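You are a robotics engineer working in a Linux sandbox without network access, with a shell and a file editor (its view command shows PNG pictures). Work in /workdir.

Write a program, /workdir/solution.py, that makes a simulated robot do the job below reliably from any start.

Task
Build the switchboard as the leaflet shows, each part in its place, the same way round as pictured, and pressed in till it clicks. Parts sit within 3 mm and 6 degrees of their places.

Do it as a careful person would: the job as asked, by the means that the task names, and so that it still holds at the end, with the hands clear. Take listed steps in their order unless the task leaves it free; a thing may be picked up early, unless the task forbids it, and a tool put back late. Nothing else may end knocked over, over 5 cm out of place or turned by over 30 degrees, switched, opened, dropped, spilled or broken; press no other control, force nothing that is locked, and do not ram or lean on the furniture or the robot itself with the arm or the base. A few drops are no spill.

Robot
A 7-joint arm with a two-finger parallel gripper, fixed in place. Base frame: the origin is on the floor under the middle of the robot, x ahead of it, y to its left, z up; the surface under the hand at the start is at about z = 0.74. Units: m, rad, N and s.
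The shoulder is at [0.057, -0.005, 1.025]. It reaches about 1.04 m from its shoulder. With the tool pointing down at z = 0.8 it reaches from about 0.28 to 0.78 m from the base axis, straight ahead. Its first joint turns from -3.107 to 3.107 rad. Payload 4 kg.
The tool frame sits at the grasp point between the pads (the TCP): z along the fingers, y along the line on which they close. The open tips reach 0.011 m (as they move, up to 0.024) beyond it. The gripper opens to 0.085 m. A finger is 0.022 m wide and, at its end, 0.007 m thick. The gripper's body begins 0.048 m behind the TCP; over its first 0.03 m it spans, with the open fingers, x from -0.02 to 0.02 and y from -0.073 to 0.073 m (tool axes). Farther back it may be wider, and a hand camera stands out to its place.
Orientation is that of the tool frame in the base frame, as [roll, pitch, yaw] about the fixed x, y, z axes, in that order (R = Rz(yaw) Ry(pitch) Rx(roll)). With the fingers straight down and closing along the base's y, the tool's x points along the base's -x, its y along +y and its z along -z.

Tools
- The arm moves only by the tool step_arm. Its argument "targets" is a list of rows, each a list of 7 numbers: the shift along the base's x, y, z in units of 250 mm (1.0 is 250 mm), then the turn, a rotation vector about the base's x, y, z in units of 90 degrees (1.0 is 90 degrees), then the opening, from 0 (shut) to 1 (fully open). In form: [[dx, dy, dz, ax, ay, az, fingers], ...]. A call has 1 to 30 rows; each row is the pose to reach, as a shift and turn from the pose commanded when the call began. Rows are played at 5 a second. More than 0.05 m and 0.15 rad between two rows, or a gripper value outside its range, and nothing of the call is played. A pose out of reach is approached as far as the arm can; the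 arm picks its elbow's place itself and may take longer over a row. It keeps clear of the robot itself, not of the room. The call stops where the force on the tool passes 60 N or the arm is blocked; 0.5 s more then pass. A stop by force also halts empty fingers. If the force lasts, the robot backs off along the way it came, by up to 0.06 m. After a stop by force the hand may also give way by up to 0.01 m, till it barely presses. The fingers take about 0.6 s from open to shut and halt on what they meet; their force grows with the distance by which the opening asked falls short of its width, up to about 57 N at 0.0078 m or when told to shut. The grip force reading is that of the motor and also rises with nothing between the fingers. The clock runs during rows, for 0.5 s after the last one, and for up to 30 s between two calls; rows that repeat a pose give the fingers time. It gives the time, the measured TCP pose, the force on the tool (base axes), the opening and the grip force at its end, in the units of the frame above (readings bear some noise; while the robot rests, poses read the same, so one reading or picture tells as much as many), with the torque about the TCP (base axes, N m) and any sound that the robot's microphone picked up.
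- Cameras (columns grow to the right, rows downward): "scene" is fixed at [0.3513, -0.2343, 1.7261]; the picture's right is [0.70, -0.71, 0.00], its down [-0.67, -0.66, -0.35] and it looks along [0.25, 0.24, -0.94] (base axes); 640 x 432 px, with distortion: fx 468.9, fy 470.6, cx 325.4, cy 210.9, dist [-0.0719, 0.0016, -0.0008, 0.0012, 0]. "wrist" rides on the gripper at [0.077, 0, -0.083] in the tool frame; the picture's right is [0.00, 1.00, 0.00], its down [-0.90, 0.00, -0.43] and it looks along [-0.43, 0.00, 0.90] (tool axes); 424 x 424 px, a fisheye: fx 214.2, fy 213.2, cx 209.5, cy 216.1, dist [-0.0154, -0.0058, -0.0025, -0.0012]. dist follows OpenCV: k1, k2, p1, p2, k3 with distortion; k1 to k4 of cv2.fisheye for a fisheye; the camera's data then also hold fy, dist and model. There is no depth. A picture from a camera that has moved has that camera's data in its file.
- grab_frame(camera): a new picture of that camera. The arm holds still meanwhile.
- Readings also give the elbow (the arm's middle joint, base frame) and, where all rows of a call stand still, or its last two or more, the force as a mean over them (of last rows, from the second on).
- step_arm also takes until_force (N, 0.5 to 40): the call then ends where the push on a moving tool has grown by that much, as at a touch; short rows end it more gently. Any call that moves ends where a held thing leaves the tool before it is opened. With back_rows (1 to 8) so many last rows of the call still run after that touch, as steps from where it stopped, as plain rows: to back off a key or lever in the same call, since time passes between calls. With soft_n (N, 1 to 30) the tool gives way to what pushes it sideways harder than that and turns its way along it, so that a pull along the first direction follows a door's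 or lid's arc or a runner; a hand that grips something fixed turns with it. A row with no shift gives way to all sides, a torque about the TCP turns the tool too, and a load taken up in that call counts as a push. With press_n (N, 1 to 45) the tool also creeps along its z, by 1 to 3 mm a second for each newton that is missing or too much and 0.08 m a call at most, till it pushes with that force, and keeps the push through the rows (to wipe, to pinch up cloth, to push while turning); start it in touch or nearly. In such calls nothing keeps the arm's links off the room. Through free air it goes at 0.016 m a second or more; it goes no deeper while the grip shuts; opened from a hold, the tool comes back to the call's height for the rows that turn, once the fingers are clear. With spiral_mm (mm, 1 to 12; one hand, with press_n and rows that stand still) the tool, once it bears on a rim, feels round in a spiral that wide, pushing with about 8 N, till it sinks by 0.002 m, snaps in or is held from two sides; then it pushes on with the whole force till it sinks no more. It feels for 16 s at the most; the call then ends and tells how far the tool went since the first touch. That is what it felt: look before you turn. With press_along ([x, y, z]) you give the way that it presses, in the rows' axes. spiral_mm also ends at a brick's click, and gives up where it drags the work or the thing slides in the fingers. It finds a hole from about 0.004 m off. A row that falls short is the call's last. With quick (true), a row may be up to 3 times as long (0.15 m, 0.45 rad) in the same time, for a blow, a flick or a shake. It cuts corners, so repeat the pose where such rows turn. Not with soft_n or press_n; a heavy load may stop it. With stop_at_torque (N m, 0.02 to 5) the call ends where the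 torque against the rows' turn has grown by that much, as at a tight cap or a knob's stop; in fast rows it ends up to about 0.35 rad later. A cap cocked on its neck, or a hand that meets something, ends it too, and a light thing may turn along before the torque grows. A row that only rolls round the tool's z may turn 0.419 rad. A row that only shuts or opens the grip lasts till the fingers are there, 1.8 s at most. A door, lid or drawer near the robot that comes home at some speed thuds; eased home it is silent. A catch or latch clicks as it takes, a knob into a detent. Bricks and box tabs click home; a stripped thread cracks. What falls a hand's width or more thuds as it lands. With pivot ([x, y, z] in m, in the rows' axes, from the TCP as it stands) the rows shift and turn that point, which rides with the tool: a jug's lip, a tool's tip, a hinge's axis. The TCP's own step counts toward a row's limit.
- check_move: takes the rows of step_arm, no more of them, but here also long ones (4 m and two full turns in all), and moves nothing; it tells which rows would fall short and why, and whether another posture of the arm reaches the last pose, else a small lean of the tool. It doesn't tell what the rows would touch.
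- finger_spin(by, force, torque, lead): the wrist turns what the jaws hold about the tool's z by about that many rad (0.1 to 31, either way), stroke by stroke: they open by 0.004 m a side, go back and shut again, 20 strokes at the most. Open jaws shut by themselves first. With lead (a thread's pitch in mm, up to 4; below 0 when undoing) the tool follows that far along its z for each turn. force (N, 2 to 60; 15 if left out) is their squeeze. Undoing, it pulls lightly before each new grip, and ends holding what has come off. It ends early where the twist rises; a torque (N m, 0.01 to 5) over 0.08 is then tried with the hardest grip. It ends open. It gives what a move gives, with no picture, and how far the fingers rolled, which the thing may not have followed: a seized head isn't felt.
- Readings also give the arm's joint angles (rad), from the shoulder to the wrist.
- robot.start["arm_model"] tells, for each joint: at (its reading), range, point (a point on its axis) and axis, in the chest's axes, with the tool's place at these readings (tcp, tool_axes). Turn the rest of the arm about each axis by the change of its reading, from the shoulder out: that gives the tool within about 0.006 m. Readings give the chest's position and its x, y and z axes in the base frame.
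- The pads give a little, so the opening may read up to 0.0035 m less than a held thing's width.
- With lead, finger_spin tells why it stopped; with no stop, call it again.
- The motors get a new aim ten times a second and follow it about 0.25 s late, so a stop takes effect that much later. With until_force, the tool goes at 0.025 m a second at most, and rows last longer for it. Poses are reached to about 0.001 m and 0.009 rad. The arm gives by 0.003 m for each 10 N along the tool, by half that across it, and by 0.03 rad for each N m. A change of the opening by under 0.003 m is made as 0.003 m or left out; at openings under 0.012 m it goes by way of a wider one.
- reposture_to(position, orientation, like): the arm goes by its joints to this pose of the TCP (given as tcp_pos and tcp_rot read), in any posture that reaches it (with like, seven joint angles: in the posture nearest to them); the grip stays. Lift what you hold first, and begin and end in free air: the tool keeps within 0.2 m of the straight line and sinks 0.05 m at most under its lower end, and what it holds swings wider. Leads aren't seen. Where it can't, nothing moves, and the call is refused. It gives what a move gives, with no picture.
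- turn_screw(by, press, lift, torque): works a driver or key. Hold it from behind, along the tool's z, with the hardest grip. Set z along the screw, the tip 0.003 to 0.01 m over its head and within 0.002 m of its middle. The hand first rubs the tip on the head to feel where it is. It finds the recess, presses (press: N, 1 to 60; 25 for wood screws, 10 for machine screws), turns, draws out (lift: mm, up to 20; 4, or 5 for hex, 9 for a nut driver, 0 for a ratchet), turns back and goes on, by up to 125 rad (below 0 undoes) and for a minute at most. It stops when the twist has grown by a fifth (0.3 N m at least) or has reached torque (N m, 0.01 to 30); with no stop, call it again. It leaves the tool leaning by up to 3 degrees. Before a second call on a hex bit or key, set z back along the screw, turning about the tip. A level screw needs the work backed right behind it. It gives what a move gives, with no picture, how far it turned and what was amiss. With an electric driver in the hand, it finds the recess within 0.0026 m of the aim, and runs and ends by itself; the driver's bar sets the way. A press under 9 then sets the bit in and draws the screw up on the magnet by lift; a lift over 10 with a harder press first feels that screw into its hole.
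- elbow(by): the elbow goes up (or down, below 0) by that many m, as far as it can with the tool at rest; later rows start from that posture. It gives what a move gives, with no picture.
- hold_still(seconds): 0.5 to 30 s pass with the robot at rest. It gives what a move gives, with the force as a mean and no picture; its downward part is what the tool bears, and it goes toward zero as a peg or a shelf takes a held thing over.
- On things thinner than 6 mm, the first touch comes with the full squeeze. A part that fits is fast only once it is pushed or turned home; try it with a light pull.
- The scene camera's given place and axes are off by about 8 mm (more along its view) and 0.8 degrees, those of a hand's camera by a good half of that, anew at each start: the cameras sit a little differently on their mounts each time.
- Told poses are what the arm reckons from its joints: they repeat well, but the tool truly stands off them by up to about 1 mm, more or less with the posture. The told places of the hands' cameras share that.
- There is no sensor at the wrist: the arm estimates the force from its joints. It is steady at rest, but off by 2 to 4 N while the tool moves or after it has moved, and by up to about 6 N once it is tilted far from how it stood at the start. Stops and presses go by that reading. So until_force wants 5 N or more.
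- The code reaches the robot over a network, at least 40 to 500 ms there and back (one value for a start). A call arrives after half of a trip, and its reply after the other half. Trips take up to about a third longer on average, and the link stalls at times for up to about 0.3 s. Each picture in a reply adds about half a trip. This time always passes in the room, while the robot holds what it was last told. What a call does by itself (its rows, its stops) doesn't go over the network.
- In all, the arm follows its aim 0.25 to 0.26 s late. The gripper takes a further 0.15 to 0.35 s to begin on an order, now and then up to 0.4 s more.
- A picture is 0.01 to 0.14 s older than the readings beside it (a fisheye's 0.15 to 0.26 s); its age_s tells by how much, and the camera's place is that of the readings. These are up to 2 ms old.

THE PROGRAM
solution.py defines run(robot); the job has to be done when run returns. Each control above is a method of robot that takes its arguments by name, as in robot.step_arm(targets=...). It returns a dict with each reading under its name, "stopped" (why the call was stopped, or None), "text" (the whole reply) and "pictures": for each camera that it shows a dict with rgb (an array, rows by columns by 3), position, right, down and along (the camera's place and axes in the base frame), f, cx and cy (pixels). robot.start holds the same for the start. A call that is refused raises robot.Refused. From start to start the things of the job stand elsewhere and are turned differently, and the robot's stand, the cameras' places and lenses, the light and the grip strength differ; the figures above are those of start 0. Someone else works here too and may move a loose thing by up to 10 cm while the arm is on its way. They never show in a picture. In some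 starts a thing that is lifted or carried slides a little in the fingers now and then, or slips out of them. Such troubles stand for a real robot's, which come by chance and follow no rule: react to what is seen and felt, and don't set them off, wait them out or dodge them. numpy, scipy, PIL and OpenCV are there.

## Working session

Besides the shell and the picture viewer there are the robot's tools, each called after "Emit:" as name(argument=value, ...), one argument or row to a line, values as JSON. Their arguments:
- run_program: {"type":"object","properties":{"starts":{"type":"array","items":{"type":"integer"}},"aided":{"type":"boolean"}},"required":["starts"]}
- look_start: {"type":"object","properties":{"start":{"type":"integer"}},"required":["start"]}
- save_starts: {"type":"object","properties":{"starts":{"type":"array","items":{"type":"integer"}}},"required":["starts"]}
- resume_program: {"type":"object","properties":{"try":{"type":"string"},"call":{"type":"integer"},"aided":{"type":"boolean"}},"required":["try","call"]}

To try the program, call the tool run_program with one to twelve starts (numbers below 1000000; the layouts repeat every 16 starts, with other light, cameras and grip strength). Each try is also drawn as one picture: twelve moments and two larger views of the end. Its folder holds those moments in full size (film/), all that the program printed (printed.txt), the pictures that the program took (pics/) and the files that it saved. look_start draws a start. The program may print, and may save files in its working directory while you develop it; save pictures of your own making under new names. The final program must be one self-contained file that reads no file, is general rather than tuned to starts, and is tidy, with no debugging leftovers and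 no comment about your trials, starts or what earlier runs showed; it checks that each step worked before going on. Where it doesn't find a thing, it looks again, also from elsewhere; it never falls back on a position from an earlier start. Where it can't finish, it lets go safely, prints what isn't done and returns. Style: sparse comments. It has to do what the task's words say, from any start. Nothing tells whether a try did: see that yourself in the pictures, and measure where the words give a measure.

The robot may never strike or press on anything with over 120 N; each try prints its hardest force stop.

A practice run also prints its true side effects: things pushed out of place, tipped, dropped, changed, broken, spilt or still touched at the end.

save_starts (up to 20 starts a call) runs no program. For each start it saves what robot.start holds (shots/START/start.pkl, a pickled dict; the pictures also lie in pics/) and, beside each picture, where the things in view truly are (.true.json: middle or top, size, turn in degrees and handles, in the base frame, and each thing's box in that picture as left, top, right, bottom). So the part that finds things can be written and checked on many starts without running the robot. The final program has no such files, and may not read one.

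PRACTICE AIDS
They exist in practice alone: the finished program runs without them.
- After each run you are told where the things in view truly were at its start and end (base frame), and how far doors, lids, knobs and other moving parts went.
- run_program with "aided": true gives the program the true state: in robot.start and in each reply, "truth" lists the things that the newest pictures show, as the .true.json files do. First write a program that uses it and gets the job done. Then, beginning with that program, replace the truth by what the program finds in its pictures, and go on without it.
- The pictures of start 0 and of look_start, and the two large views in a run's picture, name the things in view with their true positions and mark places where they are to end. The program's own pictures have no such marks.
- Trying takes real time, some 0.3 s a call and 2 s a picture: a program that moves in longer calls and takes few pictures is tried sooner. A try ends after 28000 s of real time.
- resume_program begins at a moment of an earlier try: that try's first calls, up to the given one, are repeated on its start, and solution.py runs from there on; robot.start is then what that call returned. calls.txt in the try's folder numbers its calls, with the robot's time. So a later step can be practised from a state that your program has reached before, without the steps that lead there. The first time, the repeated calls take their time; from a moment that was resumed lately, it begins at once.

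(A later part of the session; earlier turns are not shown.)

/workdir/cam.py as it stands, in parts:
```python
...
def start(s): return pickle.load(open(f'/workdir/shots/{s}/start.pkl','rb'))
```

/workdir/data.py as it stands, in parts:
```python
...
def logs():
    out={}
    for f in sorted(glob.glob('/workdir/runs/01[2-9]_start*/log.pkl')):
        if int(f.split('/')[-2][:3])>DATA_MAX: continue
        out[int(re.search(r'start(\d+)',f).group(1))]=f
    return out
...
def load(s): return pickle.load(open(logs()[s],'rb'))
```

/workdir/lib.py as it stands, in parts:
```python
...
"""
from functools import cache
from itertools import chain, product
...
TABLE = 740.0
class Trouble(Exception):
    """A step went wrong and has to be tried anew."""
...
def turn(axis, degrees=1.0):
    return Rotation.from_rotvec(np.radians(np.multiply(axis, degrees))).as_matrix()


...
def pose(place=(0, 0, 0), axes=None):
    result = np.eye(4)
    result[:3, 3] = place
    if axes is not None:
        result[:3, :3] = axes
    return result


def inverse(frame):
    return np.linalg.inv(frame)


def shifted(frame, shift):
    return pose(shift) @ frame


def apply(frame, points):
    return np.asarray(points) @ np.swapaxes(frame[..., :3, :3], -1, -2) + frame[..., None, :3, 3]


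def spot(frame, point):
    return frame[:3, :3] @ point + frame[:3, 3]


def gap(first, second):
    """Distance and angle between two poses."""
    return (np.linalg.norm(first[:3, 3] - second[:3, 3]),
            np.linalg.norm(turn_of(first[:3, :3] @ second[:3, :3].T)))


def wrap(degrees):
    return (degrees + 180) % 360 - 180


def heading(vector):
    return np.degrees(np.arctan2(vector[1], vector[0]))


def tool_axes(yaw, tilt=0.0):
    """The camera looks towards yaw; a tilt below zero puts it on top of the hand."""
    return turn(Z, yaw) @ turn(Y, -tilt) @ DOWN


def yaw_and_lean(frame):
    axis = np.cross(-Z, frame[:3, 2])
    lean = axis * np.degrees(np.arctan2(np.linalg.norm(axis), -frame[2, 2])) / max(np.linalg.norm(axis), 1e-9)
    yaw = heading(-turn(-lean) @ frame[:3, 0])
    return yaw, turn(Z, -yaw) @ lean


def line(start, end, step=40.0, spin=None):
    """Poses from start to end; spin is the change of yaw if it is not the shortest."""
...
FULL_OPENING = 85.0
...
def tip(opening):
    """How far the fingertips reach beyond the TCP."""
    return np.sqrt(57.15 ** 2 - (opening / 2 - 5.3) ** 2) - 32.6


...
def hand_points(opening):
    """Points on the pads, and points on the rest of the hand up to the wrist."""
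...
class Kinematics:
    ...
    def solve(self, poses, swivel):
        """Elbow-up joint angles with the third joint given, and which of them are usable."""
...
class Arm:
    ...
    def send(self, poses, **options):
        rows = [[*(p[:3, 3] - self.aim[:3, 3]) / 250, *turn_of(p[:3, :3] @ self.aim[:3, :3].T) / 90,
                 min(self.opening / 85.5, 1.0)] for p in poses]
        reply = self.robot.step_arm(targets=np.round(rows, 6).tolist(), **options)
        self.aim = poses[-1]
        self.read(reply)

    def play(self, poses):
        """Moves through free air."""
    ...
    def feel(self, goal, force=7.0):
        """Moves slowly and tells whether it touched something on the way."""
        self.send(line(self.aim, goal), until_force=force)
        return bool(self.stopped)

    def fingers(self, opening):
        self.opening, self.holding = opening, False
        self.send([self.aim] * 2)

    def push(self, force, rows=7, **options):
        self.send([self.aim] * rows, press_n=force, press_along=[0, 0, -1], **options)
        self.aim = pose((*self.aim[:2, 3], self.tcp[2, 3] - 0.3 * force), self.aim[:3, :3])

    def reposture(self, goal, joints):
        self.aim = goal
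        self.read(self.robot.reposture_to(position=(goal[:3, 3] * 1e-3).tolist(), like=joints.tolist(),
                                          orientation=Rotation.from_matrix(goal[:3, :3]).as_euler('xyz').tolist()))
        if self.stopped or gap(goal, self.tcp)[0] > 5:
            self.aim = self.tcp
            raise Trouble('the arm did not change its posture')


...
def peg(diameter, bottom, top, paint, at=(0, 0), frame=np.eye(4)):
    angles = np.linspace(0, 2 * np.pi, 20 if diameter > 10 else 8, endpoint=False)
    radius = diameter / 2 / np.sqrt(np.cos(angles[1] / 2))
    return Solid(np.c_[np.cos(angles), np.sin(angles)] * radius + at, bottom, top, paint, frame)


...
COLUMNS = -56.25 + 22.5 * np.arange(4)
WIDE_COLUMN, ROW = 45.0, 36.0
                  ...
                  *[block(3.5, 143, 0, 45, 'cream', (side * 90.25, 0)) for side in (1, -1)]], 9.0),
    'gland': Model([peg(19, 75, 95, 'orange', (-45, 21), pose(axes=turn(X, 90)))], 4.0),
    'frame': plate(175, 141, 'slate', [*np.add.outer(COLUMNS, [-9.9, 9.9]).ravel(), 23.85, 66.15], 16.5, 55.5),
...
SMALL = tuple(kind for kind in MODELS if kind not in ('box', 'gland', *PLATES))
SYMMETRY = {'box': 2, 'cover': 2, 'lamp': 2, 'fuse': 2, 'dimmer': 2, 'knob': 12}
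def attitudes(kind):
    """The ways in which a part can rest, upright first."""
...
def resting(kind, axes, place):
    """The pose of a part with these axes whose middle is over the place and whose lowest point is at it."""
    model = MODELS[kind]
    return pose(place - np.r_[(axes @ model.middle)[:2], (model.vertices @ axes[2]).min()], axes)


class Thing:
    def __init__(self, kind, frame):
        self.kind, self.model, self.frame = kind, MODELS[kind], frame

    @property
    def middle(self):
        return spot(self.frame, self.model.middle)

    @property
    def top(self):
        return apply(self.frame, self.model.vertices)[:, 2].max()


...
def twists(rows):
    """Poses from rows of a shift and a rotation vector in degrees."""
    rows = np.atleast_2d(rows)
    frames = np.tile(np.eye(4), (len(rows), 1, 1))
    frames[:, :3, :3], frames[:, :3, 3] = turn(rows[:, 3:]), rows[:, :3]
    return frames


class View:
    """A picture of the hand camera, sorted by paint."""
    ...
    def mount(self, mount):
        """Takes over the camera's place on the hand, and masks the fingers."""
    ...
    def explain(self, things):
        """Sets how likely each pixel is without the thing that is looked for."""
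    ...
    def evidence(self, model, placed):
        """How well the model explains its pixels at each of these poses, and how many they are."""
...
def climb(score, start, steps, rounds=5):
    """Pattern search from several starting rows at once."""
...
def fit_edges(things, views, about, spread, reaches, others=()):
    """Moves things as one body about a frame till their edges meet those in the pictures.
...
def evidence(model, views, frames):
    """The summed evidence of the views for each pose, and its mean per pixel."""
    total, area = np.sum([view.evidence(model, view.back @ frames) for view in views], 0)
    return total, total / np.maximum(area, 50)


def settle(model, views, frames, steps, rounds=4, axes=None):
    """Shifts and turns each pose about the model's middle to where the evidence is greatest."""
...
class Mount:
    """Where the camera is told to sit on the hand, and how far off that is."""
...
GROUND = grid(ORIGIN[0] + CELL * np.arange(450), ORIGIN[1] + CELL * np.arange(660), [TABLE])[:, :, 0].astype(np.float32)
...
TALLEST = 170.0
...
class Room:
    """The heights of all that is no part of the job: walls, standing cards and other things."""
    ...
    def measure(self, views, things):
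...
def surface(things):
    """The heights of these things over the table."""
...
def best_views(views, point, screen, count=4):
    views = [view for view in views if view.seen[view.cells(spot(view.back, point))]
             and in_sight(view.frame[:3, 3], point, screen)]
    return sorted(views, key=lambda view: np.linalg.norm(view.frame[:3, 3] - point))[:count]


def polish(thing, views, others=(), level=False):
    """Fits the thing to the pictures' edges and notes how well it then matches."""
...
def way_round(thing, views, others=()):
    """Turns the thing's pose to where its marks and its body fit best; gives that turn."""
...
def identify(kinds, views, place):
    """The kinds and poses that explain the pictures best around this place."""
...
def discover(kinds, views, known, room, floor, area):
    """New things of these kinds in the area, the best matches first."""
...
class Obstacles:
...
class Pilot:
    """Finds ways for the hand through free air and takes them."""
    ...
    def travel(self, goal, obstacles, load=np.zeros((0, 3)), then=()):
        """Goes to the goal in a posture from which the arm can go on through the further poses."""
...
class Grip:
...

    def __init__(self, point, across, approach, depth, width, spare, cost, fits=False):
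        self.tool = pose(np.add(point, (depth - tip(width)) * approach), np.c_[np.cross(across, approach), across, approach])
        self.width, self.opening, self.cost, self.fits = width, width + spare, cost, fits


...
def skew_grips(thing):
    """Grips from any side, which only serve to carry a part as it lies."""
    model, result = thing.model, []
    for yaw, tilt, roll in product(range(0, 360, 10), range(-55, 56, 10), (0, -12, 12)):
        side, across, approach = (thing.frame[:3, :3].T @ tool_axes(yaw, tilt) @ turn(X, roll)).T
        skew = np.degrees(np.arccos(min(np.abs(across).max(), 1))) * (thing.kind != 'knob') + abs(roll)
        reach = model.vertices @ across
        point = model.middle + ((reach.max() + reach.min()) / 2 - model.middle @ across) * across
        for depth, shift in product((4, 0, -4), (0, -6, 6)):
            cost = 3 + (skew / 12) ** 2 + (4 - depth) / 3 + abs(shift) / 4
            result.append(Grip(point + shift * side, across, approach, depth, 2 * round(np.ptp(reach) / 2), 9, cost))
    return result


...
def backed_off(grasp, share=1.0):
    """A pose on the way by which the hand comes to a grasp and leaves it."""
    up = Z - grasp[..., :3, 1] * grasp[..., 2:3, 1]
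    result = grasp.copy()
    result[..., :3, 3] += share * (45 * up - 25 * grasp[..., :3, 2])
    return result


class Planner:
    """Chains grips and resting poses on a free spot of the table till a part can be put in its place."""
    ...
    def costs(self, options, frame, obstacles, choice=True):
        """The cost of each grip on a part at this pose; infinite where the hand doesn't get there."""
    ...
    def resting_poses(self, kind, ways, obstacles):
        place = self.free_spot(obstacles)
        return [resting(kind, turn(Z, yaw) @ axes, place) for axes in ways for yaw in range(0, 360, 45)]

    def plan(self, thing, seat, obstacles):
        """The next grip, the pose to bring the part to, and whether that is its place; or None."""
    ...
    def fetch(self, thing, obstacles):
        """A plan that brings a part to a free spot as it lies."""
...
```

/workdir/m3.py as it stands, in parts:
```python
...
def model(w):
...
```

```bash
cd /workdir && python - <<'E'
import pickle
L=pickle.load(open('runs/009_start0/log.pkl','rb'))
print(type(L),len(L)); 
x=L[0] if isinstance(L,list) else L
print(x.keys() if hasattr(x,'keys') else x[:1])
E
tail -30 runs/009_start0/printed.txt | cut -c1-330; tail -5 runs/009_start0/calls.txt | cut -c1-300
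```

```text
<class 'list'> 9
dict_keys(['name', 'cam', 'pic', 'state', 'truth'])
DOWN tcp_pos: [0.6112, 0.234, 0.8302] | wrist_force: [-0.7, -0.8, 0.6] | torque: [0.0, 0.06, 0.02] | grip_width: 0.0445 | grasp_force: 56.6 | stopped in row 1: the force on the tool changed by as much as was asked; the commanded pose now lies on the row's line, as far along as the tool got
{'name': 'light switch module', 'centre': [0.611, 0.237, 0.803], 'size': [0.022, 0.044, 0.035], 'yaw': -90.0, 'tilt': 0, 'foot_top_z': [0.785, 0.82]}
GRIP tcp_pos: [0.6112, 0.234, 0.8302] | wrist_force: [-0.5, -0.9, 0.1] | mean force: [-0.58, -0.81, 0.21] | torque: [0.03, 0.05, 0.01] | grip_width: 0.0502 | grasp_force: 0.1
{'name': 'light switch module', 'centre': [0.611, 0.228, 0.794], 'size': [0.022, 0.044, 0.035], 'yaw': -90.0, 'tilt': 60, 'foot_top_z': [0.775, 0.812]}
DOWN tcp_pos: [0.6111, 0.2341, 0.8315] | wrist_force: [-2.3, -2.4, 0.4] | torque: [0.27, -0.25, 0.03] | grip_width: 0.0 | grasp_force: 45.5 | stopped in row 1: the force on the tool changed by as much as was asked; the commanded pose now lies on the row's line, as far along as the tool got
PRESS 5 tcp_pos: [0.6112, 0.2343, 0.8313] | wrist_force: [-2.5, -1.8, 4.1] | mean force: [-2.82, -2.09, 4.2] | torque: [0.22, -0.27, 0.03] | grip_width: 0.0 | grasp_force: 46.8
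PRESS 10 tcp_pos: [0.6112, 0.2343, 0.8313] | wrist_force: [-4.5, -2.4, 10.1] | mean force: [-4.07, -2.54, 9.0] | torque: [0.07, -0.23, 0.04] | grip_width: 0.0 | grasp_force: 46.4
PRESS 15 tcp_pos: [0.6112, 0.2344, 0.8312] | wrist_force: [-5.8, -3.4, 14.3] | mean force: [-5.96, -3.36, 14.28] | torque: [0.07, -0.15, 0.01] | grip_width: 0.0 | grasp_force: 47.1
PRESS 20 tcp_pos: [0.6113, 0.2345, 0.8311] | wrist_force: [-8.0, -4.2, 20.3] | mean force: [-7.66, -4.05, 19.2] | torque: [-0.03, -0.13, -0.01] | grip_width: 0.0 | grasp_force: 46.8
PRESS 25 tcp_pos: [0.6117, 0.2351, 0.8309] | wrist_force: [-9.5, -4.9, 25.7] | mean force: [-9.31, -4.55, 24.2] | torque: [-0.05, -0.06, -0.03] | grip_width: 0.0 | grasp_force: 46.6
PRESS 30 tcp_pos: [0.6117, 0.2351, 0.8308] | wrist_force: [-11.4, -4.3, 30.4] | mean force: [-11.03, -4.17, 29.25] | torque: [-0.13, -0.03, -0.03] | grip_width: 0.0 | grasp_force: 46.7
PRESS 35 tcp_pos: [0.6118, 0.2351, 0.8307] | wrist_force: [-12.9, -5.0, 34.7] | mean force: [-12.66, -4.71, 33.9] | torque: [-0.18, 0.01, -0.05] | grip_width: 0.0 | grasp_force: 46.7
PRESS 40 tcp_pos: [0.6119, 0.2353, 0.8306] | wrist_force: [-14.8, -5.3, 39.3] | mean force: [-14.39, -5.49, 39.14] | torque: [-0.29, 0.01, -0.09] | grip_width: 0.0 | grasp_force: 46.5
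PRESS 45 tcp_pos: [0.6122, 0.2358, 0.8303] | wrist_force: [-16.2, -5.8, 44.8] | mean force: [-16.16, -5.8, 43.92] | torque: [-0.34, 0.09, -0.1] | grip_width: 0.0 | grasp_force: 46.8
{'name': 'light switch module', 'centre': [0.611, 0.228, 0.794], 'size': [0.022, 0.044, 0.035], 'yaw': -90.0, 'tilt': 65, 'foot_top_z': [0.776, 0.811]}
DOWN tcp_pos: [0.5398, 0.2345, 0.8293] | wrist_force: [-2.7, -2.6, 2.2] | torque: [0.25, -0.41, -0.01] | grip_width: 0.0 | grasp_force: 46.3 | stopped in row 1: the force on the tool changed by as much as was asked; the commanded pose now lies on the row's line, as far along as the tool got
PRESS 5 tcp_pos: [0.54, 0.2346, 0.8292] | wrist_force: [-3.3, -2.6, 5.3] | mean force: [-3.26, -2.8, 4.68] | torque: [0.2, -0.38, -0.02] | grip_width: 0.0 | grasp_force: 46.7
PRESS 10 tcp_pos: [0.54, 0.2347, 0.8291] | wrist_force: [-4.8, -3.2, 9.8] | mean force: [-4.58, -3.43, 9.23] | torque: [0.16, -0.35, -0.04] | grip_width: 0.0 | grasp_force: 46.7
PRESS 15 tcp_pos: [0.5401, 0.235, 0.8285] | wrist_force: [-4.8, -3.3, 14.6] | mean force: [-5.35, -3.71, 13.89] | torque: [0.14, -0.3, -0.01] | grip_width: 0.0 | grasp_force: 46.6
PRESS 20 tcp_pos: [0.5407, 0.2351, 0.8277] | wrist_force: [-5.8, -4.5, 19.0] | mean force: [-6.06, -4.31, 18.76] | torque: [0.11, -0.2, 0.0] | grip_width: 0.0 | grasp_force: 46.7
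PRESS 25 tcp_pos: [0.5406, 0.2351, 0.827] | wrist_force: [-7.3, -5.4, 24.8] | mean force: [-7.18, -5.14, 24.08] | torque: [0.07, -0.11, 0.01] | grip_width: 0.0 | grasp_force: 46.4
PRESS 30 tcp_pos: [0.5401, 0.2345, 0.8221] | wrist_force: [-9.8, -7.2, 28.5] | mean force: [-8.66, -6.29, 26.65] | torque: [0.17, 0.06, 0.03] | grip_width: 0.0 | grasp_force: 46.9 | heard: snap
{'name': 'fuse module', 'centre': [0.539, 0.234, 0.782], 'size': [0.022, 0.044, 0.034], 'yaw': -90.0, 'tilt': 0, 'foot_top_z': [0.765, 0.799]}
DOWN tcp_pos: [0.6108, 0.1552, 0.837] | wrist_force: [-2.4, -1.3, 0.4] | torque: [0.16, -0.28, 0.01] | grip_width: 0.0 | grasp_force: 46.6 | stopped in row 1: the force on the tool changed by as much as was asked; the commanded pose now lies on the row's line, as far along as the tool got
PRESS 5 tcp_pos: [0.6109, 0.1554, 0.8369] | wrist_force: [-4.1, -1.8, 4.9] | mean force: [-3.83, -1.6, 4.6] | torque: [0.15, -0.27, 0.0] | grip_width: 0.0 | grasp_force: 46.5
PRESS 10 tcp_pos: [0.6109, 0.1554, 0.8368] | wrist_force: [-6.2, -2.2, 11.1] | mean force: [-5.58, -2.16, 9.54] | torque: [0.09, -0.21, 0.0] | grip_width: 0.0 | grasp_force: 47.0
PRESS 15 tcp_pos: [0.6109, 0.1553, 0.8367] | wrist_force: [-7.2, -2.6, 14.3] | mean force: [-7.2, -2.66, 14.25] | torque: [0.08, -0.15, 0.0] | grip_width: 0.0 | grasp_force: 46.6
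PRESS 20 tcp_pos: [0.611, 0.1553, 0.8366] | wrist_force: [-9.3, -3.4, 20.5] | mean force: [-9.02, -3.26, 19.47] | torque: [0.07, -0.1, 0.0] | grip_width: 0.0 | grasp_force: 46.9
PRESS 25 tcp_pos: [0.6107, 0.1552, 0.8358] | wrist_force: [-10.5, -4.8, 25.5] | mean force: [-10.09, -4.35, 23.75] | torque: [0.14, 0.05, 0.0] | grip_width: 0.0 | grasp_force: 46.4 | heard: snap
{'name': 'dimmer knob', 'centre': [0.611, 0.155, 0.805], 'size': [0.024, 0.024, 0.015], 'yaw': -89.0, 'tilt': 0, 'foot_top_z': [0.797, 0.812]}
341 528.7 s step_arm
342 529.9 s step_arm
343 531.0 s step_arm
344 531.3 s grab_frame
345 531.7 s grab_frame
```

```bash
cd /workdir && cat > src/i_job.py <<'E'


# ---------------------------------------------------------------- the job

# The leaflet's steps in their order, with each part's place in the frame of the box.
STEPS = [('frame', (0, 0, 37)),
         *[('switch', (column, ROW, 25)) for column in COLUMNS],
         ('dimmer', (WIDE_COLUMN, ROW, 25)),
         ('bell push', (COLUMNS[2], -ROW, 25)), ('fuse', (COLUMNS[1], -ROW, 25)), ('lamp', (COLUMNS[0], -ROW, 25)),
         ('socket', (WIDE_COLUMN, -ROW, 25)), ('switch', (COLUMNS[3], -ROW, 25)),
         ('cover', (0, 0, 45)),
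         ('knob', (WIDE_COLUMN, ROW, 57))]
# Heights over its place: where a part is looked at, where it first meets the board, and where it is well entered.
DESCENTS = {'frame': (30, 8, 4), 'cover': (35, 15, 10.5), 'knob': (30, 10, 4)}
MODULE_DESCENT = 47, 20, 12
HOME = pose((450, 30, 1020), tool_axes(180))
GOOD_MATCH = 0.5


class Lost(Trouble):
    """A part is not where it was last seen."""


def nearest_seat(kind, seat, frame):
    """Of the poses that are the same for a symmetrical part, the one closest to the frame."""
    count = 360 if kind == 'knob' else SYMMETRY.get(kind, 1)
    angle = heading((seat[:3, :3].T @ frame[:3, :3])[:, 0])
    return seat @ pose(axes=turn(Z, round(angle * count / 360) * 360 / count))


class Job:
    def __init__(self, robot):
        self.robot, self.arm = robot, Arm(robot)
        self.pilot = Pilot(self.arm)
        self.planner = Planner(self.pilot)
        self.mount = Mount(robot.start['pictures']['wrist'], self.arm.tcp)
        self.room = None
        self.board, self.loose = [], []
        self.held = self.in_hand = None
        self.surveys = self.done = 0

    def others(self, thing=None):
        return [other for other in self.board + self.loose if other is not thing]

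    def obstacles(self, target=None):
        return Obstacles(self.room, self.others(target), target if target is not self.held else None)

    def look(self):
        reply = self.robot.grab_frame(camera='wrist')
        self.arm.read(reply)
        return View(reply['pictures']['wrist'], self.arm.width, self.mount)

    def tour(self, stations):
        """Pictures from those of the camera's places, yaws and tilts that the arm gets to."""
        views, obstacles = [], self.obstacles()
        for place, yaw, tilt in stations:
            axes = tool_axes(yaw, tilt)
            goal = pose(place - axes @ self.mount.told[:3, 3], axes)
            lowest = apply(goal, np.vstack(hand_points(round(FULL_OPENING))))[:, 2].min()
            try:
                self.pilot.travel(shifted(goal, Z * max(TABLE + TALLEST + 12 - lowest, 0)), obstacles)
                views.append(self.look())
            except Trouble as trouble:
                print('no picture from one place:', trouble)
        return views

    def view_table(self):
        """Two rows of pictures along the table, each time from other places."""
        change = (0, 1, -1)[self.surveys % 3]
        self.surveys += 1
        ys = np.linspace(self.room.right + 150, 400 + 30 * change, 5)
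        places = [(min(730, np.sqrt(800 ** 2 - y * y)) - 30 * abs(change), y) for y in ys]
        places += [(480 + 40 * change, y) for y in np.linspace(ys[-1], ys[0], 4)]
        return self.tour([(np.array([x, y, TABLE + 310 - 20 * abs(change)]), 180 + heading((700, y)) + 30 * change, -10)
                          for x, y in places])

    def view_box(self):
        rim = spot(self.pilot.box, [0, 0, 45])
        return self.tour([(rim - 220 * tool_axes(yaw, tilt) @ turn(Y, -37) @ Z, yaw, tilt)
                          for yaw, tilt in ((90, 20), (130, -25), (180, -20), (230, 10), (280, -20), (310, 20))])

    def prepare(self):
        """Maps the room, and finds the box, the camera's true place and the parts."""
        self.arm.reposture(HOME, self.arm.kinematics.solve(HOME[None], 0.0)[0][0])
        views = [self.look()]
        self.room = Room(views)
        for _ in range(3):
            views = views[:1] + self.view_table()
            self.room = Room(views)
            boxes = discover(['box'], views, [], self.room, np.zeros_like(self.room.heights), self.room.open)
            if boxes:
                break
        else:
            raise Trouble('the box was not found')
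        box = Thing('box', pose((*boxes[0].frame[:2, 3], TABLE), turn(Z, heading(boxes[0].frame[:, 0]))))
        self.pilot.box = box.frame
        close = self.view_box()
        views += close
        self.mount.calibrate(box, close + views[:1])
        for view in views:
            view.mount(self.mount)
        face_gland(box, views)
        self.pilot.box, self.board, self.room = box.frame, [box], Room(views)
        self.take_stock(views)

    def take_stock(self, views):
        """Finds the parts that are not yet built in, and measures what else is on the table."""
        room, wanted = self.room, [kind for kind, _ in STEPS[self.done:]]
        self.loose = []
        for kind in (kind for kind in PLATES if kind in wanted):
            self.loose += discover([kind], views, self.others(), room, surface(self.board) + 8, room.open)[:1]
        floor = surface(self.others())
        found = discover([kind for kind in SMALL if kind in wanted], views, self.others(), room, floor,
                         (room.low | (floor > 0)) & (GROUND[..., 1] < 520))
        for thing in found:
            if sum(other.kind == thing.kind for other in self.loose) < wanted.count(thing.kind):
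                come_to_rest(thing)
                self.loose.append(thing)
        room.measure(views, self.others())

    def search(self):
        self.arm.fingers(FULL_OPENING)
        self.take_stock(self.view_table() + self.view_box())

    def locate(self, thing):
        """Takes a close look at a loose part and corrects its pose."""
        view, others = self.look(), self.others(thing)
        view.explain(others)
        near = [other for other in others if np.linalg.norm(other.middle - thing.middle) < 150]
        if not refit(thing, view, near):
            self.loose.remove(thing)
            raise Lost(f'the {thing.kind} is no longer there')

    def reach(self, thing, grip):
        """Brings the fingers to a part; False if a closer look calls for another plan."""
        arm = self.arm
        if abs(arm.opening - grip.opening) > 1:
            arm.fingers(grip.opening)
        planned = thing.frame @ grip.tool
        self.pilot.travel(backed_off(planned), self.obstacles(thing), then=[planned])
        self.locate(thing)
        grasp = thing.frame @ grip.tool
        distance, angle = gap(grasp, planned)
        if distance > 12 or angle > 15:
            return False
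        if distance > 2 and np.isinf(self.planner.costs([grip], thing.frame, self.obstacles(thing))[0]):
            return False
        arm.play([backed_off(grasp, share) for share in (0.9, 0.6)])
        if grip.width and arm.feel(grasp) and gap(grasp, arm.tcp)[0] > 3:
            self.planner.failed.append(grasp)
            self.withdraw()
            raise Lost(f'something is in the way to the {thing.kind}')
        return True

    def withdraw(self):
        self.arm.play([backed_off(self.arm.aim, share) for share in (0.3, 0.6, 1)])

    def pick(self, thing, grip):
        """Grips a part and lifts it; False if a closer look calls for another plan."""
        arm = self.arm
        if not self.reach(thing, grip):
            return False
        grasp = thing.frame @ grip.tool
        try:
            self.locate(thing)
            distance, angle = gap(thing.frame @ grip.tool, grasp)
            if distance > 4 or angle > 10:
                return False
            arm.fingers(0)
            if not (0.6 * grip.width if grip.skew else grip.width - 4.5) < arm.width < grip.width + 3:
                arm.fingers(grip.opening)
                self.planner.failed.append(grasp)
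                raise Lost(f'the grip on the {thing.kind} failed')
            self.in_hand = inverse(arm.tcp) @ thing.frame
            self.in_hand[1, 3] = inverse(grip.tool)[1, 3]
            self.held, arm.holding = thing, True
            return True
        finally:
            self.withdraw()

    def carry(self, goal, then):
        load = apply(self.in_hand, self.held.model.points[::3])
        self.pilot.travel(goal, self.obstacles(self.held), load, [then])

    def lay(self, rest, opening):
        """Puts the held part down at a resting pose."""
        arm, goal = self.arm, rest @ inverse(self.in_hand)
        self.carry(backed_off(goal), goal)
        arm.play([backed_off(goal, share) for share in (0.6, 0.3)])
        arm.feel(shifted(goal, -Z))
        self.let_go(opening).frame = rest
        self.withdraw()

    def let_go(self, opening):
        thing, self.held = self.held, None
        self.arm.fingers(opening)
        return thing

    def drag(self, thing, grip, goal):
        """Slides a part over the table under the shut fingers."""
        arm, shift = self.arm, goal[:3, 3] - thing.frame[:3, 3]
        if not self.reach(thing, grip):
            return
        try:
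            arm.feel(shifted(thing.frame @ grip.tool, -2 * Z), 5)
            arm.push(8, line(arm.aim, shifted(arm.aim, shift), 6))
            thing.frame = shifted(thing.frame, shift)
        finally:
            self.withdraw()

    def aim(self, seat):
        """From one picture of the held part over the board: its place, and the tool's pose that puts it there."""
        arm, thing, view = self.arm, self.held, self.look()
        fixed = self.board[1:] or self.board
        thing.frame = arm.tcp @ self.in_hand
        view.explain(self.others(thing))
        if not refit_held(thing, view, arm.tcp, self.board):
            raise Trouble(f'the {thing.kind} does not sit well in the fingers')
        self.in_hand = inverse(arm.tcp) @ thing.frame
        motion = fit_edges(fixed, [view], seat, [1.5, 1.5, 0.5, 0.1, 0.1, 0.3], (3, 2, 1.5), [thing])[0]
        seat = nearest_seat(thing.kind, motion @ seat, thing.frame)
        return seat, seat @ inverse(self.in_hand)

    def insert(self, seat, grip):
        """Lowers the held part into its place and lets it go; gives that place as last seen."""
        arm, kind = self.arm, self.held.kind
        hover, entry, entered = DESCENTS.get(kind, MODULE_DESCENT)
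        goal = seat @ inverse(self.in_hand)
        for attempt in range(5):
            self.carry(shifted(goal, Z * hover), goal)
            seen, goal = self.aim(seat)
            distance, angle = gap(shifted(goal, Z * hover), arm.tcp)
            if abs(goal[:3, 1] @ seat[:3, 0]) > 0.5 and kind != 'knob' or goal[2, 2] > -0.9:
                break
            if distance > 10 or angle > 8:
                continue
            arm.play([shifted(goal, Z * height) for height in (hover - 5, (hover + entry) / 2, entry + 5, entry + 5)])
            arm.feel(goal)
            if arm.tcp[2, 3] - goal[2, 3] > entered and attempt and kind != 'cover':
                arm.push(10, spiral_mm=4)
            if arm.tcp[2, 3] - goal[2, 3] <= entered:
                self.let_go(min(grip.opening, grip.width + 6.5)).frame = seen
                arm.play([shifted(arm.aim, Z * height) for height in (12, 30)])
                return seen
            arm.play([shifted(arm.aim, Z * height) for height in (5, 25)])
        raise Trouble(f'the {kind} does not go in')

    def press(self, thing, clicks):
        """Presses on top of a part till it clicks, and makes sure that it has gone down."""
        arm = self.arm
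        opening, top = (20, 32) if thing.kind == 'dimmer' else (0, min(thing.model.high[2], 33.6))
        yaw = heading(thing.frame[:, 0]) if thing.kind != 'knob' else yaw_and_lean(arm.aim)[0]
        yaw += 180 * (abs(wrap(yaw_and_lean(arm.aim)[0] - yaw)) > 90)
        goal = pose(spot(thing.frame, [0, 0, top + tip(opening)]), tool_axes(yaw))
        arm.fingers(opening)
        self.pilot.travel(shifted(goal, Z * 30), self.obstacles(), then=[goal])
        try:
            arm.play([shifted(goal, Z * 16)])
            arm.feel(shifted(goal, -Z))
            if arm.tcp[2, 3] - goal[2, 3] > 14 or arm.stopped == '':
                pass
            for force in 25, 35, 45:
                arm.push(force)
                if arm.clicks > clicks and arm.tcp[2, 3] - goal[2, 3] < 2.5:
                    return
            raise Lost(f'the {thing.kind} did not click')
        finally:
            arm.play([shifted(goal, Z * height) for height in (15, 35)])

    def choose(self, kind, seat):
        """The part to move next and the plan for it; this may be a part that is in the way."""
        parts = sorted((thing for thing in self.loose if thing.kind == kind),
                       key=lambda thing: (thing.top < TABLE + 46, np.hypot(*thing.middle[:2])))
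        if not parts:
            raise Lost(f'no {kind} was found')
        for thing in parts:
            if plan := self.planner.plan(thing, seat, self.obstacles(thing)):
                return thing, *plan
        for other in sorted(self.loose, key=lambda other: np.linalg.norm(other.middle - parts[0].middle))[1:4]:
            if other.kind in SMALL and (plan := self.planner.fetch(other, self.obstacles(other))):
                return other, *plan
        raise Lost(f'the {kind} is out of reach')

    def advance(self, kind, seat):
        """Makes one move towards having a part of this kind in its place; tells whether it is there."""
        clicks = self.arm.clicks
        thing = next((thing for thing in self.loose if thing.kind == kind and lies_in(thing, seat)), None)
        if thing is None:
            thing, grip, goal, final = self.choose(kind, seat)
            if not grip.width:
                self.drag(thing, grip, goal)
                return False
            if not self.pick(thing, grip):
                return False
            if not final:
                self.lay(goal, grip.opening)
                return False
            self.insert(goal, grip)
        else:
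            thing.frame = nearest_seat(kind, seat, thing.frame)
        self.press(thing, clicks)
        thing.frame = nearest_seat(kind, seat, thing.frame)
        self.loose.remove(thing)
        self.board.append(thing)
        return True

    def put_down(self):
        """Frees the hand of what it holds, on a clear spot of the table."""
        if self.held is not None and self.arm.holding:
            axes = (self.arm.tcp @ self.in_hand)[:3, :3]
            for rest in self.planner.resting_poses(self.held.kind, [axes], self.obstacles(self.held)):
                try:
                    return self.lay(rest, min(self.arm.width + 12, FULL_OPENING))
                except Trouble as trouble:
                    print('could not put it down there:', trouble)
                    if not self.arm.holding:
                        break
        if self.held is not None:
            self.loose.remove(self.let_go(FULL_OPENING))

    def build(self):
        for kind, place in STEPS:
            for _ in range(20):
                try:
                    if self.advance(kind, self.board[0].frame @ pose(place)):
                        break
                except Trouble as trouble:
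                    print('trying again:', trouble)
                    self.put_down()
                    self.search()
            else:
                raise Trouble(f'the {kind} could not be built in')
            print(f'{kind}: clicked in')
            self.done += 1


def run(robot):
    job = Job(robot)
    try:
        job.prepare()
        job.build()
    except Trouble as trouble:
        print('stopped:', trouble)
    if job.done < len(STEPS):
        print('not done:', ', '.join(kind for kind, _ in STEPS[job.done:]))
    with suppress(Trouble):
        job.pilot.travel(HOME, job.obstacles())
E
python - <<'E'
def sub(p,a,b,n=1):
    p='/workdir/src/'+p; s=open(p).read(); assert a in s,(p,a); open(p,'w').write(s.replace(a,b))
sub('a_geometry.py','from functools import cache','from contextlib import suppress\nfrom functools import cache')
sub('c_models.py',"peg(19, 75, 95, 'orange'","peg(19, 75, 95, 'clay'")
sub('c_models.py',"    'gold':","    'clay': ((0.14, -0.62, 0.08), (-0.2, -0.7, 0.1), (0.2, 0.15, 0.08)),\n    'gold':")
sub('b_arm.py','''    def push(self, force, rows=7, **options):
        self.send([self.aim] * rows, press_n=force''','''    def push(self, force, poses=None, **options):
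        self.send(poses or [self.aim] * 7, press_n=force''')
sub('b_arm.py','''        self.aim = goal
        self.read(self.robot.reposture_to(position=(goal[:3, 3] * 1e-3).tolist(), like=joints.tolist(),
                                          orientation=Rotation.from_matrix(goal[:3, :3]).as_euler('xyz').tolist()))
''','''        with suppress(self.robot.Refused):
            reply = self.robot.reposture_to(position=(goal[:3, 3] * 1e-3).tolist(), like=joints.tolist(),
                                            orientation=Rotation.from_matrix(goal[:3, :3]).as_euler('xyz').tolist())
            self.aim = goal
            self.read(reply)
''')
sub('h_grips.py',"cost, fits=False):","cost, fits=False, skew=False):")
sub('h_grips.py',"self.width, self.opening, self.cost, self.fits = width, width + spare, cost, fits","self.width, self.opening = width, width + spare\n        self.cost, self.fits, self.skew = cost, fits, skew")
sub('h_grips.py',"2 * round(np.ptp(reach) / 2), 9, cost))","2 * round(np.ptp(reach) / 2), 9, cost, skew=True))")
open('/workdir/src/d_vision.py','a').write('''
    def calibrate(self, box, views):
        """Finds the camera's error and the pose of the box from pictures all round it."""
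        def score(rows):
            placed = box.frame @ twists(rows[:, 6:])
            return sum(view.evidence(box.model, inverse(twists(rows[:, :6])) @ view.back @ placed)[0] for view in views)

        camera, body = twists(climb(score, np.zeros((1, 12)), [4, 4, 4, 0, 0, 0, 4, 4, 0, 0, 0, 2], 3)[0].reshape(2, 6))
        self.error, box.frame = camera, box.frame @ body
        for view in views:
            view.mount(self)
        body, camera, share = fit_edges([box], views, box.frame, [30, 30, 0.5, 0.05, 0.05, 5, 6, 6, 6, 0.6, 0.6, 0.6],
                                        (8, 6, 5, 4, 3, 3, 2, 2, 1.5, 1.5))
        if share < 0.3:
            raise Trouble('the box does not match its pictures')
        self.error, box.frame, self.doubt = self.error @ camera, body @ box.frame, 4
''')
open('/workdir/src/f_search.py','a').write('''

def face_gland(box, views):
    """Turns the pose of the box so that its cable gland is where the leaflet shows it."""
    def merit(frame):
        gland = Thing('gland', frame)
        near = best_views(views, gland.middle, surface([box]))
        return evidence(gland.model, near, frame[None])[1][0] if near else -1

    box.frame = max(box.frame, box.frame @ pose(axes=turn(Z, 180)), key=merit)


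def come_to_rest(thing):
    """Makes the pose exact if the part lies on the bare table; tells whether it does."""
    axes = max(attitudes(thing.kind), key=lambda axes: axes[2] @ thing.frame[2, :3])
    if thing.kind not in SMALL or axes[2] @ thing.frame[2, :3] < 0.985:
        return False
    rest = resting(thing.kind, turn(Z, heading((thing.frame[:3, :3] @ axes.T)[:, 0])) @ axes, np.r_[thing.middle[:2], TABLE])
    level = abs(spot(rest, thing.model.middle)[2] - thing.middle[2]) < 3
    if level:
        thing.frame = rest
    return level


def refit(thing, view, others):
    """Corrects a part's pose from one close picture; tells whether the part is there."""
    level = come_to_rest(thing)
    moved = Thing(thing.kind, settle(thing.model, [view], thing.frame[None], [4, 4, 0, 0, 0, 5], 3)[0][0])
    choices = [Thing(thing.kind, thing.frame), moved]
    for choice in choices:
        polish(choice, [view], others, level)
    if max(choice.match for choice in choices) < 0.65 and level:
        for _, choice in identify([thing.kind], [view], np.r_[moved.middle[:2], TABLE]):
            polish(choice, [view], others, level)
            choices.append(choice)
    best = max(choices, key=lambda choice: choice.match)
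    way_round(best, [view], others)
    thing.frame, thing.match = nearest_pose(thing.kind, best.frame, thing.frame), best.match
    come_to_rest(thing)
    return best.match > 0.45


def refit_held(thing, view, tcp, others):
    """Corrects the pose of a part that may have slid between the pads; tells whether it matches."""
    axes = tcp[:3, :3]
    small = thing.kind in SMALL
    moved = settle(thing.model, [view], thing.frame[None], [2, 0, 2, 0, 3 if small else 1, 0], 3, axes)[0][0]
    choices = [Thing(thing.kind, thing.frame), Thing(thing.kind, moved)]
    for choice in choices:
        motion, _, share = fit_edges([choice], [view], pose(spot(tcp, [0, 0, 15]), axes), [3, 0.5, 3, 1, 4, 1.5], (6, 4, 3, 2, 1.5))
        choice.frame, choice.match = motion @ choice.frame, share
    best = max(choices, key=lambda choice: choice.match)
    way_round(best, [view])
    thing.frame, thing.match = best.frame, best.match
    return best.match > 0.3
''')
s=open('/workdir/src/i_job.py').read()
a=s.index('def nearest_seat'); b=s.index('class Job')
s=s[:a]+'''def lies_in(thing, seat):
    """Whether a part has entered its place the right way round."""
    seat = nearest_pose(thing.kind, seat, thing.frame)
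    shift = thing.frame[:3, 3] - seat[:3, 3]
    return np.hypot(*shift[:2]) < 4 and shift[2] < DESCENTS.get(thing.kind, MODULE_DESCENT)[2] and gap(thing.frame, seat)[1] < 12


'''+s[b:]
s=s.replace('nearest_seat','nearest_pose').replace("GOOD_MATCH = 0.5\n","").replace("""            if arm.tcp[2, 3] - goal[2, 3] > 14 or arm.stopped == '':
                pass
""","")
open('/workdir/src/i_job.py','w').write(s)
sub('c_models.py','class Thing:','''def nearest_pose(kind, frame, wish):
    """Of the poses that are the same as the frame for a symmetrical part, the one closest to the wish."""
    step = 1 if kind == 'knob' else 360 / SYMMETRY.get(kind, 1)
    return frame @ pose(axes=turn(Z, step * round(heading((frame[:3, :3].T @ wish[:3, :3])[:, 0]) / step)))


class Thing:''')
E
cat > debug_tail.py <<'E'


import pickle, time, traceback
def _instrument():
    import functools
    G=globals(); out=open('trace.txt','w'); pk=open('log.pkl','wb'); depth=[0]; S={}
    def say(*a): print(f"{S.get('t',0):6.1f}",' '*depth[0]+' '.join(str(x) for x in a),file=out,flush=True)
    def fmt(x):
        if isinstance(x,Thing): return f'<{x.kind} {x.middle.round(1).tolist()} up{x.frame[2,:3].round(2).tolist()} yaw {heading(x.frame[:,0]):.0f} m {getattr(x,"match",0):.2f}>'
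        if isinstance(x,Grip): return f'<grip {"xyz"[np.abs(x.tool[:3,1]).argmax()]} w{x.width} o{x.opening} c{x.cost:.1f}{" skew"*x.skew}>'
        if isinstance(x,np.ndarray) and x.shape==(4,4):
            y,l=yaw_and_lean(x) if x[2,2]<-0.3 else (heading(x[:,0]),x[2,:3]*10)
            return f'[{x[0,3]:.1f},{x[1,3]:.1f},{x[2,3]:.1f} y{y:.0f} l{l[0]:.0f},{l[1]:.0f}]'
        if isinstance(x,tuple): return ' '.join(fmt(y) for y in x)
        if isinstance(x,(bool,int,float,str,np.bool_)) or x is None: return str(x)
        return ''
    def wrap_(owner,name,after=None,entry=True):
        f=getattr(owner,name) if owner else G[name]
        @functools.wraps(f)
        def g(*a,**k):
            args=fmt(a)
            if entry: say(name,args)
            depth[0]+=1; t0=time.process_time()
            try: r=f(*a,**k)
            except Trouble as e:
                depth[0]-=1; say(name,'!!',type(e).__name__,e); raise
            depth[0]-=1
            if after: say(name,'' if entry else args,'->',fmt(r),after(*a),f'({time.process_time()-t0:.1f}s)')
            return r
        if owner: setattr(owner,name,g)
        else: G[name]=g
    st=lambda arm,*a:f'tcp {fmt(arm.tcp)} F {arm.force.round().tolist()} w {arm.width:.1f} clicks {arm.clicks} q {arm.joints.round(1).tolist()} {arm.stopped[:60]}'
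    for n in 'feel','push','fingers','reposture': wrap_(Arm,n,st,False)
    wrap_(Pilot,'travel',lambda p,*a:st(p.arm),False)
    for n in 'pick','lay','drag','insert','press','search','put_down': wrap_(Job,n)
    wrap_(Job,'choose',lambda *a:'',False); wrap_(Job,'aim',lambda j,*a:'hand '+fmt(j.held)+' tcp '+fmt(j.arm.tcp),False)
    wrap_(Job,'take_stock',lambda j,*a:'\n'+'\n'.join('          '+fmt(t)+truth(t) for t in j.others()),False)
    def truth(t):
        T=[u for u in S.get('all',{}).values() if t.kind.split()[0] in u['name'] and (t.kind=='knob')==('knob' in u['name'])]
        if not T: return ''
        u=min(T,key=lambda u:np.linalg.norm(np.array(u['centre'])*1e3-t.middle))
        return f" TRUE d {(np.array(u['centre'])*1e3-t.middle).round(1).tolist()} yaw {u['yaw']} tilt {u['tilt']}"
    def keep(tag):
        def after(t,v,*a):
            pickle.dump(dict(tag=tag,kind=t.kind,frame=t.frame,n=S['n'],before=S['before'],others=[(o.kind,o.frame) for o in S['job'].others(t)]),pk); pk.flush()
            return fmt(t)+f' pic {S["n"]}'+truth(t)+' '+str({k:round(float(m),2) for k,m in S.get('merits',{}).items()})
        return after
    for n in 'refit','refit_held':
        def pre(f):
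            def g(t,*a): S['before']=t.frame; return f(t,*a)
            return g
        G[n]=pre(G[n]); wrap_(None,n,keep(n),False)
    wr=G['way_round']
    def way(t,*a): r=wr(t,*a); S['merits']=getattr(t,'merits',{}); return r
    G['way_round']=way
    read=Arm.read
    def rd(self,reply):
        S['t']=reply.get('time_s',0); S['reply']=reply
        if reply.get('truth') and reply.get('pictures'):
            S['all']={k:u for k,u in S.get('all',{}).items() if S['t']-k[0]<S.get('keep',0)}
            S['all'].update({(S['t'],i):u for i,u in enumerate(reply['truth'])})
        for row in reply.get('text','').splitlines():
            if row.startswith('heard'): say('##',row)
        if reply.get('stopped') and 'as much as was asked' not in reply['stopped']: say('## stopped',reply['stopped'][:200])
        read(self,reply)
    Arm.read=rd
    look=Job.look
    def lk(self):
        S['job']=self; v=look(self); S['n']=S.get('n',-1)+1; r=S['reply']; p=dict(r['pictures']['wrist']); p['rgb']=cv2.imencode('.jpg',p['rgb'],[1,97])[1]
        pickle.dump(dict(tag='pic',n=S['n'],t=S['t'],pic=p,tcp=self.arm.tcp,opening=self.arm.width,joints=self.arm.joints,truth=r.get('truth'),error=self.mount.error,doubt=self.mount.doubt),pk); pk.flush()
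        return v
    Job.look=lk
    tour=Job.tour
    def tr(self,*a): S['keep']=200; return tour(self,*a)
    Job.tour=tr
    ch=Job.choose
    def c2(self,*a): S['keep']=0; return ch(self,*a)
    Job.choose=c2
    run0=G['run']
    def run1(robot):
        t0=time.time()
        try: run0(robot)
        except Exception: print(traceback.format_exc()[-900:])
        print(f'robot {S["t"]:.0f}s real {time.time()-t0:.0f}s cpu {time.process_time():.0f}s pics {S.get("n")}')
    G['run']=run1
_instrument()
E
cat > build.sh <<'E'
#!/bin/bash
cd /workdir; ./mk.sh; if [ "$1" = final ]; then cp lib.py solution.py; else cat lib.py debug_tail.py > solution.py; fi; python -m py_compile solution.py; python -m pyflakes lib.py 2>/dev/null
E
chmod +x build.sh; ./build.sh; python - <<'E'
from dev import *
cal=pickle.load(open('cal.pkl','rb'))
for s in list(data.logs())[:15:3]:
    L,m,V=views(s,['far','near','hub']); t0=time.time()
    r1=Room(V[:1]); r=Room(V); B=discover(['box'],V,[],r,np.zeros_like(r.heights),r.open)
    box=Thing('box',pose((*B[0].frame[:2,3],TABLE),turn(Z,heading(B[0].frame[:,0]))))
    C=views(s,['calib'])[2]; p=box.frame[:2,3].round(); m.calibrate(box,C+V[:1])
    for v in V+C: v.mount(m)
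    face_gland(box,V+C)
    print(s,r1.right,r.right,len(B),round(B[0].match,2),p,box.frame[:3,3],heading(box.frame[:,0]).round(2),gap(m.error,cal[s][0]),round(time.time()-t0))
E
```

```text
16 -354.0 -354.0 1 0.85 [577. 208.] [574.74 200.4  740.41] -90.09 (np.float64(0.30547612232594945), np.float64(0.08294545967509039)) 1
37 -350.0 -352.0 1 0.76 [575. 202.] [574.97 200.35 739.75] -90.15 (np.float64(0.38515658706041866), np.float64(0.10765736858183873)) 1
23 -454.0 -454.0 1 0.8 [574. 104.] [574.38 100.74 740.37] -89.95 (np.float64(0.20691115734301438), np.float64(0.10916114589409552)) 1
36 -444.0 -454.0 1 0.83 [577. 105.] [574.62 100.24 740.58] -89.81 (np.float64(0.25369787465366317), np.float64(0.07182270599718868)) 1
42 -368.0 -368.0 1 0.73 [577. 199.] [573.28 200.6  739.83] -89.9 (np.float64(0.4093708296654283), np.float64(0.10600284602610022)) 1
```

Emit:
run_program(
  starts=[0,19],
  aided=true,
)

```text
start 0: the program ran to its end; ended at 9 s after 2 calls; force stops 0; side effects: none; picture: runs/014_start0/film.png
truly, at the start (base frame, m): module frame middle [0.534, -0.011, 0.754], turned -165.0 degrees; light switch module middle [0.723, 0.265, 0.751], turned 113.0 degrees; light switch module middle [0.799, 0.324, 0.751], turned -60.0 degrees; light switch module middle [0.748, -0.001, 0.751], turned 137.0 degrees; light switch module middle [0.683, -0.248, 0.751], turned -131.0 degrees; fan dimmer module middle [0.673, -0.157, 0.761], turned -93.0 degrees; pilot lamp module middle [0.736, 0.189, 0.751], turned 31.0 degrees; fuse module middle [0.693, 0.056, 0.757], turned -88.0 degrees; bell push module middle [0.736, -0.088, 0.757], turned -72.0 degrees; light switch module middle [0.867, -0.223, 0.751], turned -71.0 degrees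; socket module middle [0.732, 0.111, 0.756], turned -71.0 degrees; dimmer knob middle [0.687, -0.307, 0.747], turned -91.0 degrees; cover plate middle [0.486, -0.24, 0.752], turned 12.0 degrees; plate rest middle [0.572, -0.01, 0.745], turned -90.0 degrees; inlet elbow middle [0.517, 0.382, 0.77], turned -90.0 degrees
truly, at the end (base frame, m): module frame middle [0.534, -0.011, 0.754], turned -165.0 degrees; light switch module middle [0.723, 0.265, 0.751], turned 113.0 degrees; light switch module middle [0.799, 0.324, 0.751], turned -60.0 degrees; light switch module middle [0.748, -0.001, 0.751], turned 137.0 degrees; light switch module middle [0.683, -0.248, 0.751], turned -131.0 degrees; fan dimmer module middle [0.673, -0.157, 0.761], turned -93.0 degrees; pilot lamp module middle [0.736, 0.189, 0.751], turned 31.0 degrees; fuse module middle [0.693, 0.056, 0.757], turned -88.0 degrees; bell push module middle [0.736, -0.088, 0.757], turned -72.0 degrees; light switch module middle [0.867, -0.223, 0.751], turned -71.0 degrees; socket module middle [0.732, 0.111, 0.756], turned -71.0 degrees; dimmer knob middle [0.687, -0.307, 0.747], turned -91.0 degrees; cover plate middle [0.486, -0.24, 0.752], turned 12.0 degrees; plate rest middle [0.572, -0.01, 0.745], turned -90.0 degrees; plate rest middle [0.552, -0.219, 0.745], turned -84.0 degrees; inlet elbow middle [0.517, 0.382, 0.77], turned -90.0 degrees
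aceback (most recent call last):
  File "solution.py", line 1756, in run1
    try: run0(robot)
         ~~~~^^^^^^^
  File "solution.py", line 1667, in run
    job.prepare()
    ~~~~~~~~~~~^^
  File "solution.py", line 1414, in prepare
    views = [self.look()]
             ~~~~~~~~~^^
  File "solution.py", line 1743, in lk
    S['job']=self; v=look(self); S['n']=S.get('n',-1)+1; r=S['reply']; p=dict(r['pictures']['wrist']); p['rgb']=cv2.imencode('.jpg',p['rgb'],[1,97])[1]
                     ~~~~^^^^^^
  File "solution.py", line 1379, in look
    self.arm.read(reply)
    ~~~~~~~~~~~~~^^^^^^^
  File "solution.py", line 1739, in rd
    read(self,reply)
    ~~~~^^^^^^^^^^^^
  File "solution.py", line 221, in read
    self.tcp = pose(np.array(reply['tcp_pos']) * 1e3, Rotation.from_euler('xyz', reply['tcp_rot']).as_matrix())
                             ~~~~~^^^^^^^^^^^
KeyError: 'tcp_pos'

robot 0s real 4s cpu 1s pics None

start 19: the program ran to its end; ended at 7 s after 2 calls; force stops 0; side effects: none; picture: runs/014_start19/film.png
truly, at the start (base frame, m): module frame middle [0.474, -0.089, 0.751], turned 170.0 degrees; light switch module middle [0.729, 0.135, 0.757], turned -86.0 degrees; light switch module middle [0.682, -0.029, 0.751], turned 70.0 degrees; light switch module middle [0.742, -0.148, 0.751], turned -39.0 degrees; light switch module middle [0.705, -0.421, 0.751], turned 72.0 degrees; fan dimmer module middle [0.738, 0.072, 0.761], turned -60.0 degrees; pilot lamp module middle [0.71, 0.222, 0.751], turned 95.0 degrees; fuse module middle [0.72, 0.277, 0.751], turned 66.0 degrees; bell push module middle [0.818, -0.292, 0.751], turned 123.0 degrees; light switch module middle [0.717, -0.295, 0.751], turned 66.0 degrees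; socket module middle [0.791, 0.266, 0.756], turned 65.0 degrees; dimmer knob middle [0.888, -0.301, 0.747], turned -76.0 degrees; cover plate middle [0.541, -0.334, 0.754], turned 16.0 degrees; plate rest middle [0.572, -0.32, 0.745], turned -90.0 degrees; plate rest middle [0.553, -0.13, 0.745], turned -99.0 degrees
truly, at the end (base frame, m): module frame middle [0.474, -0.089, 0.751], turned 170.0 degrees; light switch module middle [0.729, 0.135, 0.757], turned -86.0 degrees; light switch module middle [0.682, -0.029, 0.751], turned 70.0 degrees; light switch module middle [0.742, -0.148, 0.751], turned -39.0 degrees; light switch module middle [0.705, -0.421, 0.751], turned 72.0 degrees; fan dimmer module middle [0.738, 0.072, 0.761], turned -60.0 degrees; pilot lamp module middle [0.71, 0.222, 0.751], turned 95.0 degrees; fuse module middle [0.72, 0.277, 0.751], turned 66.0 degrees; bell push module middle [0.818, -0.292, 0.751], turned 123.0 degrees; light switch module middle [0.717, -0.295, 0.751], turned 66.0 degrees; socket module middle [0.791, 0.266, 0.756], turned 65.0 degrees; dimmer knob middle [0.888, -0.301, 0.747], turned -76.0 degrees; cover plate middle [0.541, -0.334, 0.754], turned 16.0 degrees; plate rest middle [0.553, -0.13, 0.745], turned -99.0 degrees; inlet elbow middle [0.517, 0.282, 0.77], turned -90.0 degrees; filter spout middle [0.623, 0.273, 0.828], turned -90.0 degrees
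aceback (most recent call last):
  File "solution.py", line 1756, in run1
    try: run0(robot)
         ~~~~^^^^^^^
  File "solution.py", line 1667, in run
    job.prepare()
    ~~~~~~~~~~~^^
  File "solution.py", line 1414, in prepare
    views = [self.look()]
             ~~~~~~~~~^^
  File "solution.py", line 1743, in lk
    S['job']=self; v=look(self); S['n']=S.get('n',-1)+1; r=S['reply']; p=dict(r['pictures']['wrist']); p['rgb']=cv2.imencode('.jpg',p['rgb'],[1,97])[1]
                     ~~~~^^^^^^
  File "solution.py", line 1379, in look
    self.arm.read(reply)
    ~~~~~~~~~~~~~^^^^^^^
  File "solution.py", line 1739, in rd
    read(self,reply)
    ~~~~^^^^^^^^^^^^
  File "solution.py", line 221, in read
    self.tcp = pose(np.array(reply['tcp_pos']) * 1e3, Rotation.from_euler('xyz', reply['tcp_rot']).as_matrix())
                             ~~~~~^^^^^^^^^^^
KeyError: 'tcp_pos'

robot 0s real 4s cpu 1s pics None
```

```bash
cd /workdir && cat > ed.py <<'E'
def sub(p,a,b):
    p='/workdir/'+(p if p.endswith('tail.py') else 'src/'+p); s=open(p).read(); assert s.count(a)==1,(p,s.count(a),a); open(p,'w').write(s.replace(a,b))
E
python - <<'E'
from ed import sub
sub('i_job.py',"""        reply = self.robot.grab_frame(camera='wrist')
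        self.arm.read(reply)
        return View(reply['pictures']['wrist'], self.arm.width, self.mount)""","""        return View(self.robot.grab_frame(camera='wrist')['pictures']['wrist'], self.arm.width, self.mount)""")
sub('debug_tail.py',"""S['t']=reply.get('time_s',0); S['reply']=reply
        if reply.get('truth') and reply.get('pictures'):
            S['all']={k:u for k,u in S.get('all',{}).items() if S['t']-k[0]<S.get('keep',0)}
            S['all'].update({(S['t'],i):u for i,u in enumerate(reply['truth'])})
""","""S['t']=reply.get('time_s',0)
""")
sub('debug_tail.py',"""        t0=time.time()
""","""        t0=time.time(); gf=robot.grab_frame
        def grab(**k):
            reply=S['reply']=gf(**k)
            if reply.get('truth'):
                S['all']={k:u for k,u in S.get('all',{}).items() if S['t']-k[0]<S.get('keep',0)}
                S['all'].update({(S['t'],i):u for i,u in enumerate(reply['truth'])})
            return reply
        robot.grab_frame=grab
""")
sub('debug_tail.py',"def tr(self,*a): S['keep']=200; return tour(self,*a)","def tr(self,*a): S['keep']=70; return tour(self,*a)")
E
./build.sh
```

```text
(no output)
```

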